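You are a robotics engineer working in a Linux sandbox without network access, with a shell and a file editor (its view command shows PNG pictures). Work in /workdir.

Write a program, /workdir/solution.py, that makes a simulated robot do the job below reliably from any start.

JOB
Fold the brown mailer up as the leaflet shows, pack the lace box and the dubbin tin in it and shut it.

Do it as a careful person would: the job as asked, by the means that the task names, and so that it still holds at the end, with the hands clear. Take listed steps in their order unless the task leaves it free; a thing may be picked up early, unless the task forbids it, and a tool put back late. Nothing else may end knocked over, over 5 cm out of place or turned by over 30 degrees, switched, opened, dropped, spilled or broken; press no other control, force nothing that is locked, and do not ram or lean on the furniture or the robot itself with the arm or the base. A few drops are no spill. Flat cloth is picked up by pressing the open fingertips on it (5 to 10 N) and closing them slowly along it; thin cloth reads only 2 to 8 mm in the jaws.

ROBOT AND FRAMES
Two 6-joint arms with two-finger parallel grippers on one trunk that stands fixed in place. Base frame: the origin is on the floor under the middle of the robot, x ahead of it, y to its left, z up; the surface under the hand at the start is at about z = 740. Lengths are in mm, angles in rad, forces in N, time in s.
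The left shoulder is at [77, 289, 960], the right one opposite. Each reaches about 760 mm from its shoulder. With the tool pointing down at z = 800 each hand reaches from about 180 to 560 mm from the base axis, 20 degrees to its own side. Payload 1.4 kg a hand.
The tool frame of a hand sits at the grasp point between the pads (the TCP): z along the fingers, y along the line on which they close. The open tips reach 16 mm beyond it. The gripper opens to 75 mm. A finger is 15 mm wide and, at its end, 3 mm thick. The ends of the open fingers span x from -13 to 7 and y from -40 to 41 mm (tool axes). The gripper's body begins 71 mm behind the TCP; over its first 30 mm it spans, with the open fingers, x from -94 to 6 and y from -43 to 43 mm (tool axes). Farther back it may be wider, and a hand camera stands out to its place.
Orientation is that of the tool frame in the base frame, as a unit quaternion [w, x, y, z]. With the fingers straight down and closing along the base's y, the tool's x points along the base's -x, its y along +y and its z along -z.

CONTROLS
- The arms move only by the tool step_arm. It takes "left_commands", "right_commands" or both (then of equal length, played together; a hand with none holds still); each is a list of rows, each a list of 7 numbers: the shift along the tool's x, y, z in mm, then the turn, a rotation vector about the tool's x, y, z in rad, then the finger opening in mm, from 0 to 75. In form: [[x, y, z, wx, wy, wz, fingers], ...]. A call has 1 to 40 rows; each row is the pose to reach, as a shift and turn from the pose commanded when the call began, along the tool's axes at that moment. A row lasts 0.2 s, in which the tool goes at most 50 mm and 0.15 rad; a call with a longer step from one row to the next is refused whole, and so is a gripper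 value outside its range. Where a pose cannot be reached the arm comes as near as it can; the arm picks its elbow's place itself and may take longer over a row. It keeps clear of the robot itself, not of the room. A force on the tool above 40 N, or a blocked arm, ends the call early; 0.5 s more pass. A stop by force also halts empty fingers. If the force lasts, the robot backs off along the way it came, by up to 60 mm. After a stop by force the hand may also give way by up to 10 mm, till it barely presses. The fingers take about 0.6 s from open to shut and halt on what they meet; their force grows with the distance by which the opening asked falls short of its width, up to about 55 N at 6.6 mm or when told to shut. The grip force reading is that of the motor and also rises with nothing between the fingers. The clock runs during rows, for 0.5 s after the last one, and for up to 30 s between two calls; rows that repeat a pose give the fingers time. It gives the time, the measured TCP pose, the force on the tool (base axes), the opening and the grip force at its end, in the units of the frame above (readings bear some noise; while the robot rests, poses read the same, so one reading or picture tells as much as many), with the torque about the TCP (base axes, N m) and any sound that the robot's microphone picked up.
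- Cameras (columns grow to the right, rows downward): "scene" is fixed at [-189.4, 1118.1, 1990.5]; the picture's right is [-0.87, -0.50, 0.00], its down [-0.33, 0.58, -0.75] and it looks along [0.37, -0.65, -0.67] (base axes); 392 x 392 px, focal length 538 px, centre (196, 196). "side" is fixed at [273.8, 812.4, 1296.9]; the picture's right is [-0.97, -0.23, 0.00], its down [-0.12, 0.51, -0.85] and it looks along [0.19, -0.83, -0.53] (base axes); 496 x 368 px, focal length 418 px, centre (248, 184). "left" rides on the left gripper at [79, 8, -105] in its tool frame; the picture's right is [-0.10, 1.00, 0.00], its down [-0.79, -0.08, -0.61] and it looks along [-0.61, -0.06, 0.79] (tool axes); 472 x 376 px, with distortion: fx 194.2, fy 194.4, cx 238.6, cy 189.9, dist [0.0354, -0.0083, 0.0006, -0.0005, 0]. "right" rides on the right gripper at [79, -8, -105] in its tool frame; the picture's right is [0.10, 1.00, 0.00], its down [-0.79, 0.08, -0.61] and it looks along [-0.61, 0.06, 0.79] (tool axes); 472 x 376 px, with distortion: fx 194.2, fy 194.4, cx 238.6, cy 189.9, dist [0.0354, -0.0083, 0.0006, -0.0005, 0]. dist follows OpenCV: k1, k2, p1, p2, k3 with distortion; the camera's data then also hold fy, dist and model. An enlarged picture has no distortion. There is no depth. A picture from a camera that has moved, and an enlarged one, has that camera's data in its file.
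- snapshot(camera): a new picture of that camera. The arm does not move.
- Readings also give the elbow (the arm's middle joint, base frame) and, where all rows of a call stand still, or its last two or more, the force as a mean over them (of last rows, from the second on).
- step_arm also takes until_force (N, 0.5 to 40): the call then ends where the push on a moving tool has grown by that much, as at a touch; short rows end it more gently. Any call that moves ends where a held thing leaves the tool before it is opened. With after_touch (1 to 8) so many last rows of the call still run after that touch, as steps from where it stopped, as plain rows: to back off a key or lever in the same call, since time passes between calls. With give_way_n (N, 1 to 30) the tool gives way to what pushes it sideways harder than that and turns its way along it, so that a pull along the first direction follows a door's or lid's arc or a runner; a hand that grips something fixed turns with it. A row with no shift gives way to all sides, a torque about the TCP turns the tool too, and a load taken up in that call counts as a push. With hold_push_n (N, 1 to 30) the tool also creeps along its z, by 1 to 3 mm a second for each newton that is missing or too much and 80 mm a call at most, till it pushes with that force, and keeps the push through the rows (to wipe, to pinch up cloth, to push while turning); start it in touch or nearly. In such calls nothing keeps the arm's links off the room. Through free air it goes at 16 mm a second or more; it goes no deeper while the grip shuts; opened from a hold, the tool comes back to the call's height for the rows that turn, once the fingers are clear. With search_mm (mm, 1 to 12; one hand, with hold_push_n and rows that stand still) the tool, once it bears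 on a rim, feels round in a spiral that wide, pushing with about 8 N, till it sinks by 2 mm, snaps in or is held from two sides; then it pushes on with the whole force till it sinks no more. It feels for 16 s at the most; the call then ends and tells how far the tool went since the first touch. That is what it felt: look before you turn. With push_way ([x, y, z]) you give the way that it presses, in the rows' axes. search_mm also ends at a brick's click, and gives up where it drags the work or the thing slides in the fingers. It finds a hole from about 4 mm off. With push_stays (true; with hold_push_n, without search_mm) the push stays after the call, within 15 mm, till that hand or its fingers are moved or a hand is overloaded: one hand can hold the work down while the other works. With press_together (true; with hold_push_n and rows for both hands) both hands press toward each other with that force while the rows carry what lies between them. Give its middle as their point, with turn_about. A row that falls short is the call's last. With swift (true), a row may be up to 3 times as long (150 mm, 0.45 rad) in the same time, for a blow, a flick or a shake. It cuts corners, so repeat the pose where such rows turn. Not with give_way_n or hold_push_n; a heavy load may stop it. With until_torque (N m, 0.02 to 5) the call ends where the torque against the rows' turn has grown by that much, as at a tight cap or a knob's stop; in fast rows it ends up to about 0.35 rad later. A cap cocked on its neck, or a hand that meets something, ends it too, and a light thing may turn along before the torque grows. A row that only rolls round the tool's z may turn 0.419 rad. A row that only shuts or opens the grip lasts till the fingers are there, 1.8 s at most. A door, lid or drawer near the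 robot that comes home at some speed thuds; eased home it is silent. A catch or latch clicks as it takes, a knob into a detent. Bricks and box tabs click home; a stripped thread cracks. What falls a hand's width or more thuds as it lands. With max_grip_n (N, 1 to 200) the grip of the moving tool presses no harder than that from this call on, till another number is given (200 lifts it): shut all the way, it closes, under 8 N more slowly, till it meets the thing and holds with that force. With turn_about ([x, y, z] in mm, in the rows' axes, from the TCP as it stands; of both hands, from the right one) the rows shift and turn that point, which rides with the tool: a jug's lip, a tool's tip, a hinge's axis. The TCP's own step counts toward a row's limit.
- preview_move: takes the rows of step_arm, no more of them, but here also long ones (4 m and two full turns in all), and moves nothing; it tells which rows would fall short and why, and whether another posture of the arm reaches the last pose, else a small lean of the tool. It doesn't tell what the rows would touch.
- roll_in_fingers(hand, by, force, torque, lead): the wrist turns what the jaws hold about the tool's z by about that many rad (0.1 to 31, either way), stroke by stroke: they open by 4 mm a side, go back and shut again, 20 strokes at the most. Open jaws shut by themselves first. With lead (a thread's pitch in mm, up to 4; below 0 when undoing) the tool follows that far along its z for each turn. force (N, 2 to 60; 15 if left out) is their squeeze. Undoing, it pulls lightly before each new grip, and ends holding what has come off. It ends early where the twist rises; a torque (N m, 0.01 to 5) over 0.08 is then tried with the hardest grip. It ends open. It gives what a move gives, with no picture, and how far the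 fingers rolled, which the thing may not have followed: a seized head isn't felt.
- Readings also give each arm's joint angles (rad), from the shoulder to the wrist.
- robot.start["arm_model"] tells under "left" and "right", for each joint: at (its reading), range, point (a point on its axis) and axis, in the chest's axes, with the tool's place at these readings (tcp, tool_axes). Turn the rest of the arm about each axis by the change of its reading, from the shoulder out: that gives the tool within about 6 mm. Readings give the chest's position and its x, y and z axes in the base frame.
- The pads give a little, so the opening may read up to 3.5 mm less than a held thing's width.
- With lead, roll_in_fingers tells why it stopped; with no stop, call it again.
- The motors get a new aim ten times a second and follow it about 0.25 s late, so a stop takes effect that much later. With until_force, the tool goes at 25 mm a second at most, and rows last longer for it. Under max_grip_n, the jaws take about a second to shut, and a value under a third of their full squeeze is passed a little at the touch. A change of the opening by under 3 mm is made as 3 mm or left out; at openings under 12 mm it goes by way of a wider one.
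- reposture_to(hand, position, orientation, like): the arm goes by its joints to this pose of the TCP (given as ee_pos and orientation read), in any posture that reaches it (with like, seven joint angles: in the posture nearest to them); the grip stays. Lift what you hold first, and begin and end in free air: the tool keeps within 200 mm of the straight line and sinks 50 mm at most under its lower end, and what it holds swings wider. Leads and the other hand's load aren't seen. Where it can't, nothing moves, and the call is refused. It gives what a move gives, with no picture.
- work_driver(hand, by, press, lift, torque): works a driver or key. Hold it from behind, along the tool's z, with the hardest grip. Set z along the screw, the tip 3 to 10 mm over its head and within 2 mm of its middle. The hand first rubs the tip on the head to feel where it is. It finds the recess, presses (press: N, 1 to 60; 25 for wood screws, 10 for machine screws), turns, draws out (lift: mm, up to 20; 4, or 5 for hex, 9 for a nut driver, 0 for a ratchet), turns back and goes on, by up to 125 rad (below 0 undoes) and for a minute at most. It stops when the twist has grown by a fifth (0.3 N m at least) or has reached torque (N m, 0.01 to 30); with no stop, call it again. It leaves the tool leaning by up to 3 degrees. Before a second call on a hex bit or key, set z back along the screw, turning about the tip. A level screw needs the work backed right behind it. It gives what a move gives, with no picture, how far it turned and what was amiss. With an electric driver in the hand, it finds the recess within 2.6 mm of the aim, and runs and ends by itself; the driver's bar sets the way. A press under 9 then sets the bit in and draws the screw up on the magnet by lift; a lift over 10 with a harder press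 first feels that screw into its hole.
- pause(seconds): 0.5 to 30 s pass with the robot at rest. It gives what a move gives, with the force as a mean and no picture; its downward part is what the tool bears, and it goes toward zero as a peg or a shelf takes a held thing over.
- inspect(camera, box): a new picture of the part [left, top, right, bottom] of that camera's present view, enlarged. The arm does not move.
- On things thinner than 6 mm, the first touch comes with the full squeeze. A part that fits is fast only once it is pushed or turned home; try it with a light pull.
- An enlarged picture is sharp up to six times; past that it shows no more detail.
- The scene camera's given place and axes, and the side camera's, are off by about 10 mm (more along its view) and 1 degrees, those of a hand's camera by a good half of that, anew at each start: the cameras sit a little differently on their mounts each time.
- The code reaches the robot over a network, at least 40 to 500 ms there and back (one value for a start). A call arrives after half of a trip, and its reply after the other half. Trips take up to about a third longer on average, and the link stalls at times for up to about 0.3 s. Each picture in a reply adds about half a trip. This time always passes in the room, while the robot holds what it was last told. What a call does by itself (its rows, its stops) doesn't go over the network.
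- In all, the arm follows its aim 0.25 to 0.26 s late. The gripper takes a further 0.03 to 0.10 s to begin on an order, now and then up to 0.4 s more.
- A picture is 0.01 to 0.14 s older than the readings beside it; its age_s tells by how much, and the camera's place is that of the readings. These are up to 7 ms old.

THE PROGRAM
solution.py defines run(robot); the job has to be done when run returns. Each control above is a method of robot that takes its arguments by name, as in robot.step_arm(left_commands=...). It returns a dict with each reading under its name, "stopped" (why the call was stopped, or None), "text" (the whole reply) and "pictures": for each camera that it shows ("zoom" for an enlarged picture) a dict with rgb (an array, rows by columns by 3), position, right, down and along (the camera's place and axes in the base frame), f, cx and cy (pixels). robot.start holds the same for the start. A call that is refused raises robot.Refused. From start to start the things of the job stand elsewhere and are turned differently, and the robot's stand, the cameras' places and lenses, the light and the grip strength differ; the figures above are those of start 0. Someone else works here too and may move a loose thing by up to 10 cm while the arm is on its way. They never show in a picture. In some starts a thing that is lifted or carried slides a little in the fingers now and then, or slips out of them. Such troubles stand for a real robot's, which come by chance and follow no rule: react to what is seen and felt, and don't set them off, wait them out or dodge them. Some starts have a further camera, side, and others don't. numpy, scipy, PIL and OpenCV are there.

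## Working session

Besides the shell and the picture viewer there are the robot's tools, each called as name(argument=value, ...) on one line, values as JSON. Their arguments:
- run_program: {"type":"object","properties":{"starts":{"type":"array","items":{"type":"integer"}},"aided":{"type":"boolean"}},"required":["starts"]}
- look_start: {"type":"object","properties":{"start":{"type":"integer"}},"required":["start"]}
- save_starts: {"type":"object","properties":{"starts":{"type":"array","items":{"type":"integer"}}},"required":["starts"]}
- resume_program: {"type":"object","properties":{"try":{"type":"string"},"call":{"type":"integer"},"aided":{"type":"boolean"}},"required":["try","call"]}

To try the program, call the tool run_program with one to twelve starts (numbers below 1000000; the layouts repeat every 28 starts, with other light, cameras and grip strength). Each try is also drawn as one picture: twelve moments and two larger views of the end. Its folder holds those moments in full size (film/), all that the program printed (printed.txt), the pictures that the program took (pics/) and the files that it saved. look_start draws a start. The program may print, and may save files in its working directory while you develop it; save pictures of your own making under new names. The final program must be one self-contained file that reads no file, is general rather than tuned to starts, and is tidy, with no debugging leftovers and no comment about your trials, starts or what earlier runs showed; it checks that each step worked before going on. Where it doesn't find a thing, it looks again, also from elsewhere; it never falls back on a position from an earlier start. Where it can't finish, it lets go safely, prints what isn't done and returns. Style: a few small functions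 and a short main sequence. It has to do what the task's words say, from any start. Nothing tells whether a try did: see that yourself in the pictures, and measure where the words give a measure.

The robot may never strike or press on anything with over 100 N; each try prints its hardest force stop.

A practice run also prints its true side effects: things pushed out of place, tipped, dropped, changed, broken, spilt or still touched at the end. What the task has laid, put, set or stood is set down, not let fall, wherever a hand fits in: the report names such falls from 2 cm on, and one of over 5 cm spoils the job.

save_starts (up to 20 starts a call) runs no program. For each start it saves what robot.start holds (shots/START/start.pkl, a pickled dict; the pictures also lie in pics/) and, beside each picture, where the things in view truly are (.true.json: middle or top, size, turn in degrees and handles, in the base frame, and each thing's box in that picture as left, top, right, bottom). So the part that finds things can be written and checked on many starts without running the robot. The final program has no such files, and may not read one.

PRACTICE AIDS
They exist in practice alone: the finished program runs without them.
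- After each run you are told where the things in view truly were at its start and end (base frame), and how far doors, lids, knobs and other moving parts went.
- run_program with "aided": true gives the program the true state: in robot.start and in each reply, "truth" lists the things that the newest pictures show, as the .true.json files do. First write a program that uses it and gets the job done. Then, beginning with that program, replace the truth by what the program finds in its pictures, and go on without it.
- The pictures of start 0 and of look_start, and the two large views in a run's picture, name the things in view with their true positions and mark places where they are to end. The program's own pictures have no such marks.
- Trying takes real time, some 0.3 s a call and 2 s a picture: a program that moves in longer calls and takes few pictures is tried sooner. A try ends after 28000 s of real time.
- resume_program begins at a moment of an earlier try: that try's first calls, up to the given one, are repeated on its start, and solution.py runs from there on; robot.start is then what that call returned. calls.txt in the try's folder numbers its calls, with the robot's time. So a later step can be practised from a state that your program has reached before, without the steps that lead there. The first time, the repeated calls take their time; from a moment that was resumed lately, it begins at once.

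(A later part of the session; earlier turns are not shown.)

```bash
cd /workdir; cat src/dev.py src/x_all.py src/x_res.py; cat b.sh fin.sh p.sh; ls runs | tail -40
```

```text
import pickle, os, time
np.set_printoptions(precision=1, suppress=True, linewidth=200)
LOG = []
import builtins, io
OUT = io.StringIO()
def print(*a, **k): builtins.print(*a, **k, file=OUT)
job = run
class Spy:
    def __init__(s, robot): s.robot = robot; s.start = robot.start; s.Refused = robot.Refused; s.truth = {}; s.fresh = {}; s.n = 0
    def __getattr__(s, name):
        def f(**kw):
            r = getattr(s.robot, name)(**kw); s.n += 1
            if r.get('truth'): s.fresh = {t['name'].replace('brown mailer ', ''): t for t in r['truth']}; s.truth.update(s.fresh)
            if r.get('stopped') and 'until_force' not in kw: print('STOP', s.n, r['stopped'])
            for l in r['text'].split('\n'):
                if any(k in l for k in ('sound', 'short', 'heard')): print('  #', s.n, l[:230])
            LOG.append(dict(n=s.n, name=name, r={k: v for k, v in r.items() if k not in ('text', 'pictures')}))
            return r
        return f
_play = Rig.play
def play(self, rows, options):
    r = _play(self, rows, options); LOG[-1]['cmd'] = {h: a.command.copy() for h, a in self.arms.items()}; LOG[-1]['gap'] = {h: a.gap for h, a in self.arms.items()}; LOG[-1]['M'] = getattr(self, 'M', None); LOG[-1]['angles'] = dict(self.angles); return r
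Rig.play = play
def tipview(rig, h, w=45):
    return rig.robot.inspect(camera=h, box=[238 - int(w * 1.25), 170 - w, 238 + int(w * 1.25), 170 + w])['pictures']['zoom']
def short(n): return ''.join(w[0] for w in n.split())
def angles(rig):
    T = getattr(rig.robot, 'fresh', {}); m = T.get('brown mailer', {})
    return f"M{m.get('centre')},{m.get('yaw')},t{m.get('tilt')} " + ' '.join(f"{short(n)}={t['now']:.0f}" for n, t in sorted(T.items(), key=lambda v: short(v[0])) if 'now' in t and abs(t['now']) > .5)
def show(rig, tag='', M=None, hands=SIDE):
    I = inv(M) if M is not None else np.eye(4); o = []
    for h in hands:
        T = rig.at(h); C = rig.arms[h].target()
        o.append(f"{h[0]} p{(I@T)[:3,3]} e{I[:3,:3]@(T-C)[:3,3]} F{I[:3,:3]@rig.force(h)} g{rig.reply[h+'_finger_gap']}")
    print(f"{tag} #{rig.robot.n}", ' | '.join(o))
def zoom(rig, cam, P, rad):
    c = FIXED[cam]
    u = pixels(c, apply(inv(camera_pose(c)), P)); w = rad * c['f'] / norm(P - c['position']); H, W = c['rgb'].shape[:2]
    box = [int(np.clip(v, 0, m)) for v, m in zip([u[0] - w * W / H, u[1] - w, u[0] + w * W / H, u[1] + w], (W, H, W, H))]
    return rig.robot.inspect(camera=cam, box=box)['pictures']['zoom']
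def peek(rig, M, tag='', cam='side', rad=150, at=(0, 0, 40)):
    zoom(rig, cam, apply(M, at), rad); print(tag, f'#{rig.robot.n}', angles(rig))
def true_M(robot):
    m = [t for t in robot.start['truth'] if t['name'] == 'brown mailer'][0]
    return on_table([*m['centre'][:2], m['yaw']])
def save(rig, **kw):
    pickle.dump(dict(log=LOG, arms={h: dict(vars(a)) for h, a in rig.arms.items()}, fixed=FIXED, gains=rig.gains, room=(rig.near, rig.far), **kw), open('log.pkl', 'wb'))
import signal, hashlib, traceback
def _dog(*a): raise RuntimeError('watchdog')
def key(robot): return hashlib.md5(repr([robot.start['left_ee_pos'], robot.start['right_ee_pos'], robot.start['pictures']['scene']['position']]).encode()).hexdigest()[:8]
FIXED = {}
def run(robot):
    try: signal.signal(signal.SIGVTALRM, _dog); signal.setitimer(signal.ITIMER_VIRTUAL, 900)
    except Exception as e: print('no watchdog', e)
    G = {}; FIXED.update({c: v for c, v in robot.start.get('pictures', {}).items() if c in ('scene', 'side')})
    try: main(Spy(robot), G)
    except Exception: print('\n'.join(l for l in traceback.format_exc().split('\n') if 'File' in l or l[:1] != ' ')[-500:])
    if 'rig' in G: save(G['rig'], M=G.get('M'))
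    open('out.txt', 'w').write(OUT.getvalue()); builtins.print('\n'.join(l[:150] for l in OUT.getvalue().split('\n')[-4:]))
def resume(robot, G, run, n):
    import glob
    d = pickle.load(open(glob.glob(f'/workdir/runs/{run}*')[0] + '/log.pkl', 'rb')); e = [e for e in d['log'] if 'cmd' in e and e['n'] <= n][-1]
    rig = G['rig'] = Bench.__new__(Bench); rig.robot = robot; rig.reply = e['r']; rig.arms = {}; robot.n = n; LOG.extend(v for v in d['log'] if v['n'] <= n)
    for h in SIDE:
        a = rig.arms[h] = Arm.__new__(Arm); vars(a).update(d['arms'][h]); a.command = e['cmd'][h]; a.gap = e.get('gap', {h: a.gap})[h]; a.adrift = False
    rig.gains = d.get('gains') or {k: np.ones(3) for k in ('left', 'right', 'scene', 'side')}; rig.near, rig.far = d.get('room', (250, 740)); rig.series = [[]]
    FIXED.update(d.get('fixed') or pickle.load(open('/workdir/shots/0/start.pkl', 'rb'))['pictures']); M = G['M'] = rig.M = d['M'] if e.get('M') is None else e['M']
    rig.angles = dict(e.get('angles', {})); rig.clicks = 0
    return rig, M
_look = Rig.look
def look(self, cam):
    c = _look(self, cam); LOG[-1].update(pic={k: (np.clip(v, 0, 255).astype(np.uint8) if k == 'rgb' else v) for k, v in c.items() if k != 'shades'}, eye=self.eye(c), M=self.M, angles=dict(self.angles)); return c
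Rig.look = look
def rep(rig, tag, h, pad=0, look=True):
    if look: rig.look(h)
    print(tag, f'#{rig.robot.n}', rig.where(h, pad), 'F', rig.push(h), angles(rig) if look else '')
def seen(rig, hands, doubt=None, near=600):
    t = time.process_time(); s = rig.measure(hands, doubt, near)
    print(f'  seen #{rig.robot.n}', rig.M[:2, 3], f'{heading(rig.M):.1f} s={s:.1f}', {short(k): round(v) for k, v in rig.angles.items()}, f'{time.process_time()-t:.1f}s', '| true', angles(rig))
L, R = 'left', 'right'
def park(b, hands=SIDE, x=150): b.travel({h: b.spot(h, (x, -30, 130), (15,)) for h in hands})
PEEK = [0]
def note(b, tag, h=None, pad=0):
    if PEEK[0]:
        zoom(b, 'side' if 'side' in FIXED else 'scene', apply(b.M, (0, 10, 60)), PEEK[0])
    print(tag, f'#{b.robot.n}', *((b.where(h, pad), 'F', b.push(h), f"g{b.reply[h + '_finger_gap']:.0f}") if h else ()), angles(b) if hasattr(b.robot, 'fresh') else '')

def log(b, tag, h=None, pad=0):
    print(tag, f'#{b.robot.n}', *((b.where(h, pad), 'F', b.push(h), f"g{b.reply[h + '_finger_gap']:.0f}") if h else ()), angles(b))
def things(b):
    T = b.robot.truth; m = T.get('brown mailer')
    if not m: return ''
    I = inv(on_table([*m['centre'][:2], m['yaw']]))
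    return ' '.join(f"{n[:3]}{T[n]['centre']},{T[n]['yaw']},t{T[n]['tilt']} inM{apply(I, T[n]['centre'])}" for n in ('lace box', 'dubbin tin') if n in b.robot.fresh)
_measure = Bench.measure
def measure(self, hands, doubt=None, near=600):
    v = _measure(self, hands, doubt, near)
    print(f'  seen #{self.robot.n}', self.M[:2, 3], f'{heading(self.M):.1f}', {short(k): round(self.angles[k]) for k in doubt or {}}, '| true', angles(self)); return v
Bench.measure = measure
def seen(rig, *a): return rig.measure(*a)
def main(robot, G):
    b = G['rig'] = Bench(robot)
    for step in STEPS:
        print('==', step.__name__, robot.n, round(b.reply['time']), f'cpu {time.process_time():.0f}'); step(b)
    print('END', robot.n, round(b.reply['time']), things(b))
def probe(b):
    item, h = LACE_BOX, 'right'
    def at(p, up, force=(0, 0, 0)):
        x, y = p - (60, 300 * SIDE[h])
        tip = np.interp(np.hypot(x, y), (170, 330, 480, 620), (-18, 0, 18, 42))
        return b.arms[h].pressing(on_table([*p, np.degrees(np.arctan2(y, x)) - 90]) @ hand(h, (0, 0, 14 + up), 0, tip, 20), np.array(force))
    start = np.array([639.8, -254.4]); goal = start + 140 * (item['waits'] - start) / norm(item['waits'] - start)
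    line = np.linspace(start, goal, 16); force = np.array([*(goal - start) / norm(goal - start) * .4, -1]) * 6
    def rep(tag):
        b.look(h); print(tag, b.robot.n, b.at(h)[:3, 3], b.arms[h].target()[:3, 3], b.force(h), things(b))
    for up in (20, 6): b.move({h: at(start, up)}); rep(f'up{up}')
    for k in (.1, .5, 1): b.move({h: at(start, 0, force * [0, 0, k])}); rep(f'k{k}')
    for p in line[:6]: b.move({h: at(p, 0, force)}); rep(f'p{p}')
CASES = [('083_start112', 41, probe)]
def main(robot, G):
    for run, n, fn in CASES:
        d = pickle.load(open(f'/workdir/runs/{run}/log.pkl', 'rb'))
        ts = [e['r']['time'] for e in d['log'] if e['n'] <= n and 'time' in e['r']]
        if abs(ts[-1] - robot.start.get('time', 0)) < 60:
            b, M = resume(robot, G, run, n)
            fn(b); print('END', things(b)); return
    print('no case', robot.start.get('time'))
#!/bin/bash
cd /workdir; cat src/[a-w]_*.py src/dev.py $(for a in "$@"; do echo src/$a.py; done) > solution.py; python3 -m py_compile solution.py
#!/bin/bash
cd /workdir; python3 - <<'P'
import glob, re
s = '\n\n\n'.join(open(f).read().strip('\n') for f in sorted(glob.glob('src/[a-w]_*.py')))
s = '\n'.join(l for l in s.split('\n') if not l.endswith('#dev')) + '\n'
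open('solution.py', 'w').write(s)
P
python3 -m py_compile solution.py; grep -nE '\b(log|note|things)\(|#dev|open\(' solution.py; grep -c 'print(' solution.py; python3 -m pyflakes solution.py 2>/dev/null; wc solution.py
#!/bin/bash
d=$(ls -d /workdir/runs/* | tail -1); [ -n "$1" ] && d=$(ls -d /workdir/runs/$1 /workdir/runs/$1* 2>/dev/null | head -1)
sed -E 's/ [lr][bf]e=(89|90)//g; s/ [lr]iw=8[45]//g; s/ [lr]ow=90//g; s/ [lr]wt=9[45]//g; s/ [fb]w=90//g; s/.[a-z]+.: (90|89),? ?//g; s/, 741.0//; s/\.0([],])/\1/g; s/,t0//; s/  +/ /g' $([ -f $d/out.txt ] && echo $d/out.txt || echo $d/printed.txt) | cut -c1-200
083_start116
083_start117
083_start118
083_start120
083_start121
083_start123
083_start129
083_start157
084_start112
085_start112
085_start127
085_start128
085_start133
085_start136
085_start137
085_start138
085_start140
085_start164
086_start196
086_start201
086_start204
086_start207
086_start209
086_start212
086_start213
086_start215
086_start217
086_start220
086_start221
086_start222
087_start170
087_start171
087_start172
087_start173
087_start174
087_start175
087_start201
087_start207
087_start212
087_start221
```

```bash
cd /workdir; cat src/e_see.py src/d_card.py; grep -n "def square_up" -A28 src/g_fold.py; grep -n "def pinned" -B2 -A22 src/g_fold.py
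```

```text
# ---------------------------------------------------------------- seeing the part-folded mailer

def counterclockwise(polygon):
    P = np.array(polygon, float)
    return P if cv2.contourArea(P.astype(np.float32), True) > 0 else P[::-1]


RIMS = {name: rim(counterclockwise(panel[3])) for name, panel in PANELS.items()}
CORNERS = {name: np.array([(x, y, z) for x, y in panel[3] for z in (0, -CARD)]) for name, panel in PANELS.items()}


def cardness(c):
    """1 for the pixels that show card, -1 for the table and the light background, 0 for the rest, such as the hands."""
    if 'card' not in c:
        hue, red, _ = shades(c)
        c['card'] = (hue > .02).astype(np.float32) - ((hue < -.05) | (hue < .012) & (red > 95))
    return c['card']


def covered(c, X, angles):
    """The pixels that the mailer would cover, X being its frame as seen from the camera."""
    mask = np.zeros(c['rgb'].shape[:2], np.uint8)
    for name in PANELS:
        P = apply(X @ folded(name, angles), np.vstack([CORNERS[name], RIMS[name][0][::6]]))
        P = P[P[:, 2] > 15]
        if len(P) > 2:
            cv2.fillConvexPoly(mask, cv2.convexHull((pixels(c, P) * 8).astype(np.int32)), 1, shift=3)
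    return mask


def silhouette(c, X, angles, reach, near):
    """For each panel, the rim points that stand against the table, and where the picture shows them."""
    mask, out = covered(c, X, angles), {}
    tint = cv2.GaussianBlur(c['rgb'][..., 0].astype(np.float32) - c['rgb'][..., 1], (0, 0), .7)
    for name, (P, N) in RIMS.items():
        Y, along = X @ folded(name, angles), np.cross([0, 0, 1], N)
        u, n, _, _ = across(c, Y, P, along, N, reach)
        P = P - np.outer(((pixels(c, apply(Y, P - [0, 0, CARD])) - u) * n).sum(1) > 0, [0, 0, CARD])
        u, n, s, lines = across(c, Y, P, along, N, reach)
        card, t = sample(cardness(c), lines), sample(tint, lines)
        offset, height = peak(np.where((card[:, 4:-12] > .5) & (card[:, 13:-3] < -.5), t[:, 7:-9] - t[:, 9:-7], 0), s)
        ok = (height > 4) & (apply(Y, P)[:, 2] > 40) & (norm(apply(Y, P), axis=1) < near) & (sample(mask.astype(np.float32), u + 2.5 * n) < .5)
        if ok.any():
            out[name] = P[ok], (u + n * offset[:, None])[ok], n[ok]
    return out


def likeness(views, M, angles):
    """Card that the model covers, less twice the background that it covers; also the background's share."""
    seen = np.concatenate([cardness(c)[covered(c, inv(E) @ M, angles) > 0] for c, E in views])
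    card, ground = (seen > 0).sum(), (seen < 0).sum()
    return card - 2 * ground, (ground + 1) / (card + ground + 1)


def best_angle(views, M, angles, name, span):
    """The angle within the span of its supposed one at which this panel best matches the views."""
    guess = angles.get(name, 0)
    return max(guess + np.linspace(-span, span, 21), key=lambda a: likeness(views, M, {**angles, name: a})[0] - abs(a - guess))


def relocate(views, M, angles):
    """The place around M at which the mailer best matches the views."""
    x, moves = np.array([*M[:2, 3], heading(M)]), np.vstack([np.zeros(3), np.diag([1, 1, .4]), -np.diag([1, 1, .4])])
    for step in np.repeat([40, 20, 10, 5], 4):
        x = max(x + step * moves, key=lambda x: likeness(views, on_table(x), angles)[0])
    return on_table(x)


def fit_mailer(views, M, angles, doubt, near=600):
    """Refines the mailer's place and the crease angles named in doubt (name: degrees) from views (picture, camera)."""
    angles, names = dict(angles), list(doubt)
    for name in [name for name in names if doubt[name] > 10] * 2:
        angles[name] = best_angle(views, M, angles, name, 2 * doubt[name])
    x0 = np.r_[M[:2, 3], heading(M), [angles.get(name, 0) for name in names]]
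    x, spread = x0, np.r_[10, 10, 5, [doubt[name] for name in names]]

    def misses(x, edges, scale):
        now = {**angles, **dict(zip(names, x[3:]))}
        off = [edge_misses(c, inv(E) @ on_table(x) @ folded(name, now), e) for (c, E), own in zip(views, edges) for name, e in own.items()]
        return np.concatenate([(x - x0) / spread] + [np.sign(r) * scale * np.sqrt(np.log1p((r / scale) ** 2)) for r in off])

    for reach in (16, 10, 6, 4, 3):
        edges = [silhouette(c, inv(E) @ on_table(x), {**angles, **dict(zip(names, x[3:]))}, reach, near) for c, E in views]
        fit = least_squares(misses, x, args=(edges, max(1, reach / 4)), bounds=(x0 - 3 * spread, x0 + 3 * spread), ftol=1e-3)
        x = fit.x
    return on_table(x), {**angles, **dict(zip(names, x[3:]))}


CELL = 4.
GRID = np.stack(np.meshgrid(np.arange(80., 880, CELL), np.arange(-660., 760, CELL), indexing='ij'), -1)


def from_above(c, E, image, z=TABLE):
    """An image of this picture laid out on the grid of the table; zero where it doesn't show."""
    P = apply(inv(E), np.dstack([GRID, np.full(GRID.shape[:2], z)]))
    return np.nan_to_num(sample(image.astype(np.float32), pixels(c, P))) * (P[..., 2] > 40)


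def search_blank(views, turns=range(-180, 180, 4)):
    """The place at which the flat blank's shape best matches the views, and the share of it that agrees."""
    seen = np.clip(sum(from_above(c, E, 1. * (shades(c)[0] > .02) - (shades(c)[0] < -.05)) for c, E in views), -1, 1)
    seen, best = cv2.copyMakeBorder(seen.astype(np.float32), 82, 82, 82, 82, cv2.BORDER_CONSTANT), (0, None)
    for turn in turns:
        shape = np.zeros((165, 165), np.uint8)
        cv2.fillPoly(shape, [np.int32((OUTLINE @ rz(turn)[:2, :2].T / CELL + 82)[:, ::-1] * 8)], 1, shift=3)
        shape = 2. * shape - cv2.dilate(shape, np.ones((13, 13)))
        score = cv2.matchTemplate(seen, shape.astype(np.float32), cv2.TM_CCORR) / abs(shape).sum()
        if score.max() > best[0]:
            best = score.max(), on_table([*GRID.reshape(-1, 2)[score.argmax()], turn])
    return best[1], best[0]


def free_stretch(views):
    """The x of the table's near edge and of the white leaflet's foot."""
    teal = sum(from_above(c, E, shades(c)[0] < -.06) for c, E in views)
    white = sum(from_above(c, E, (c['rgb'].min(2) > 125) & (abs(shades(c)[2]) < .03)) for c, E in views)
    middle = abs(GRID[..., 1]) < 300
    leaflet = ((white > teal + .5) & middle & (GRID[..., 0] > 520)).sum(1) > 6
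    return GRID[((teal > .5) & middle).sum(1) > 25, 0, 0].min(initial=300), GRID[leaflet, 0, 0].min(initial=800)


# ---------------------------------------------------------------- seeing the things to pack

def prism(outline, height):
    return np.array([(x, y, z) for x, y in outline for z in (0, height)], float)


LACE_BOX = dict(name='lace box', hand='right', width=40, squeeze=10, turns=(0, 180), tint=(-1, -.17), waits=(360, -455),
                way=[28], y=-4, room=((-27, -52), (82, 58)), corners=prism([(x, y) for x in (-47.5, 47.5) for y in (-20, 20)], 17))
TIN = dict(name='dubbin tin', hand='left', width=52, squeeze=18, turns=range(0, 360, 30), tint=(.03, 1), waits=(380, 455),
           way=[57, 46], y=1, room=((-82, -52), (82, 58)), corners=prism([(26 * np.cos(a), 26 * np.sin(a)) for a in np.radians(range(0, 360, 15))], 18))


def on_plane(c, E, u, z):
    """Where the rays through these pixels meet the level z."""
    K = np.array([[c['f'], 0, c['cx'] - .5], [0, c.get('fy', c['f']), c['cy'] - .5], [0, 0, 1]])
    flat = cv2.undistortPoints(u[:, None].astype(float), K, np.array(c.get('dist', np.zeros(5)), float))[:, 0]
    rays = np.c_[flat, np.ones(len(u))] @ E[:3, :3].T
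    return E[:3, 3] + rays * ((z - E[2, 3]) / np.minimum(rays[:, 2], -.05))[:, None]


def fit_item(c, E, item, blob, z):
    """The pose in which the item's outline fits this blob of pixels, and the share of that outline's area that the blob fills."""
    def outline(x):
        u = pixels(c, apply(inv(E) @ pose((*x[:2], z), rz(x[2])), item['corners']))
        return u[cv2.convexHull(u.astype(np.float32), returnPoints=False)[:, 0]]

    def misses(x):
        a = outline(x)
        d = np.roll(a, -1, 0) - a
        out = np.c_[d[:, 1], -d[:, 0]] / (norm(d, axis=1)[:, None] + 1e-9)
        return np.r_[((edge[:, None] - a) * out).sum(2).max(1) + .5, (x - first) / 30]

    hue, _, blue = (sample(m, blob + 4 * (blob - blob.mean(0)) / (norm(blob - blob.mean(0), axis=1)[:, None] + 1e-9)) for m in shades(c))
    edge = blob[(hue < -.06) | (blue < -.06) & (blue > -.17)]
    (x, y), sides, turn = cv2.minAreaRect(on_plane(c, E, blob, z + 9)[:, :2].astype(np.float32))
    first = np.array([x, y, turn + 90 * (sides[0] < sides[1])])
    fit = least_squares(misses, first, loss='cauchy', max_nfev=30)
    share = cv2.contourArea(cv2.convexHull(blob.astype(np.float32))) / (cv2.contourArea(outline(fit.x).astype(np.float32)) + 1)
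    sound = len(edge) > len(blob) / 3 and np.median(abs(fit.fun)) < 3 and share < 1.4
    return pose((*fit.x[:2], z), rz(0 if item is TIN else fit.x[2])), share * sound


def see_item(c, E, item, z=TABLE, least=.5):
    """The item's pose, if the picture shows enough of it; z is the level of its foot."""
    blue = shades(c)[2]
    mask = cv2.medianBlur(np.uint8((blue > item['tint'][0]) & (blue < item['tint'][1])), 3)
    blobs = cv2.findContours(cv2.morphologyEx(mask, cv2.MORPH_CLOSE, np.ones((5, 5))), cv2.RETR_EXTERNAL, cv2.CHAIN_APPROX_NONE)[0]
    fits = [fit_item(c, E, item, blob[:, 0] * 1., z) for blob in sorted(blobs, key=len)[-6:] if len(blob) > 30]
    fits = [(X, share) for X, share in fits if share > least and 100 < X[0, 3] < 800 and abs(X[1, 3]) < 740]
    return max(fits, key=lambda fit: fit[1])[0] if fits else None


# ---------------------------------------------------------------- the mailer's panels

def panels():
    """Each panel's parent, a point of its crease, its way outward and its outline, all on the flat blank."""
    def whole(half):
        return half + [(-x, y) for x, y in half[::-1]]

    out = {'floor': (None, (0, 0), (0, 1), whole([(98, -59), (98, 59)])),
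           'front': ('floor', (0, -59), (0, -1), whole([(10.5, -121.7), (95, -121.7), (95, -59)])),
           'back': ('floor', (0, 59), (0, 1), whole([(95, 59), (95, 122)])),
           'lid': ('back', (0, 122), (0, 1), whole([(87.5, 122), (87.5, 236.4)])),
           'tuck': ('lid', (0, 236.4), (0, 1), whole([(82, 236.4), (82, 275), (76, 289), (63, 293.5)]))}
    ear = [(95, 62), (146, 62), (150, 66), (150, 103.5), (125, 118), (95, 120)]
    for h, s in SIDE.items():
        for name, parent, shape in (
                ('outer', 'floor', [(98.3, -60.3), (161.3, -60.3), (161.3, 60.3), (98.3, 60.3)]),
                ('top', h + ' outer', [(161.3, -56.8), (168.1, -56.8), (168.1, 56.8), (161.3, 56.8)]),
                ('inner', h + ' top', [(168.1, -56.5), (229, -53.8), (229, 53.8), (168.1, 56.5)]),
                ('front ear', 'front', [(x, -y) for x, y in ear[::-1]]), ('back ear', 'back', ear),
                ('wing', 'lid', [(87.3, 123), (101, 128.5), (113, 137.5), (128, 153.5), (141, 173), (141, 212), (87.3, 229)])):
            out[f'{h} {name}'] = (parent, (-s * shape[0][0], 0), (-s, 0), [(-s * x, y) for x, y in shape])
    return out


PANELS = panels()


def folded(name, angles):
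    """The move that takes a panel from the flat blank to its place at these crease angles."""
    parent, point, way, _ = PANELS[name]
    if parent is None:
        return np.eye(4)
    crease = pose((*point, -CARD / 2))
    turn = rot(np.radians(angles.get(name, 0.)) * np.array([way[1], -way[0], 0]))
    return folded(parent, angles) @ crease @ pose(R=turn) @ inv(crease)


76:def square_up(bench):
77-    """Takes the front wall between the fingers and brings the mailer to the middle, with its lid away from the robot."""
78-    def grip(y, z):
79-        return bench.M @ hand(h, (30, y, z), np.interp(bench.M[0, 3], (330, 365), (2, 15)), 0, 90)
80-
81-    goal = on_table([376, 0, -90])
82-    for _ in tries(4, 'the mailer could not be set square in front of the robot'):
83-        if (abs(untwist(inv(goal) @ bench.M))[[0, 1, 5]] < [20, 11, 3.5]).all():
84-            return
85-        h, o = bench.lid_hand, OTHER[bench.lid_hand]
86-        bench.travel({h: grip(-70, 100), o: bench.spot(o, (300, -30, 160), (20,))}, {h: 45})
87-        bench.move({h: [grip(-70, 50), grip(-61, 38)]}, step=15, rest=1)
88-        bench.move({}, {h: 0}, rest=6, max_grip_n=25)
89-        log(bench, 'pinched', h)  #dev
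90-        held = inv(bench.M) @ bench.arms[h].target()
91-        bench.move({h: [above(between(bench.M, goal, t), 1) @ held for t in np.linspace(.1, 1, 10)]}, turn=.1, rest=2)
92-        bench.M = goal
93-        bench.move({}, {h: 45}, rest=2, max_grip_n=200)
94-        bench.rise({h: 80})
95-        bench.survey({'back': 6, 'lid': 6, 'front': 6} if 'left outer' not in bench.angles else {'lid': 6})
96-
97-
98-@contextmanager
99-def pinned(bench, h, p=(20, -6), lean=18, brace=6):
100-    """One hand pins the floor meanwhile; its body also keeps the lid from coming forward."""
101-    square_up(bench)
102-    bench.hold(h, p, (lean, 15), 23, 130, brace)
103-    yield
104-    x, y, _ = bench.where(h)
97-
98-@contextmanager
99:def pinned(bench, h, p=(20, -6), lean=18, brace=6):
100-    """One hand pins the floor meanwhile; its body also keeps the lid from coming forward."""
101-    square_up(bench)
102-    bench.hold(h, p, (lean, 15), 23, 130, brace)
103-    yield
104-    x, y, _ = bench.where(h)
105-    bench.move({h: [bench.spot(h, p, (10, 15)) for p in ((x, y, 3), (x, -15, 40), (x, -30, 135), (x, -50, 170), (200, -40, 170))]})
106-
107-
108-EAR_WAY = [(175, 114, 25), (126, 111, 14), (138, 82, 11), (138, 60, 11), (130, 42, 16), (118, 30, 21), (102, 24, 23), (84, 24, 20), (68, 28, 18), (57, 36, 18)]
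109-EAR_TILTS = {-1: [(50, 0, 90)] + [(50, 12, 90)] * 5 + [(50, 5, 90), (48, -3, 86), (46, -9, 80), (45, -12, 78)],
110-             1: [(54, 6, 35)] * 6 + [(54, 10, 45), (52, 13, 62), (50, 16, 82), (50, 17, 95)]}
111-
112-
113-def fold_ears(bench, h):
114-    """One fingertip leads each ear round its crease and far past square, so that it springs back to about square.
115-    It pushes low and rises as it goes, which keeps the ear from rubbing on the side flap."""
116-    for s, tilts in EAR_TILTS.items():
117-        way = [bench.spot(h, (x, s * y, z), tilt, (0, s * (x < 60), 0)) for (x, y, z), tilt in zip(EAR_WAY, tilts)]
118-        bench.travel({h: bench.spot(h, (190, s * 104, 70), tilts[0])}, {h: 0})
119-        bench.move({h: way[:5]}, step=12)
120-        log(bench, f'{s} ear half', h)  #dev
121-        bench.move({h: way[5:]}, step=12, rest=20)
```

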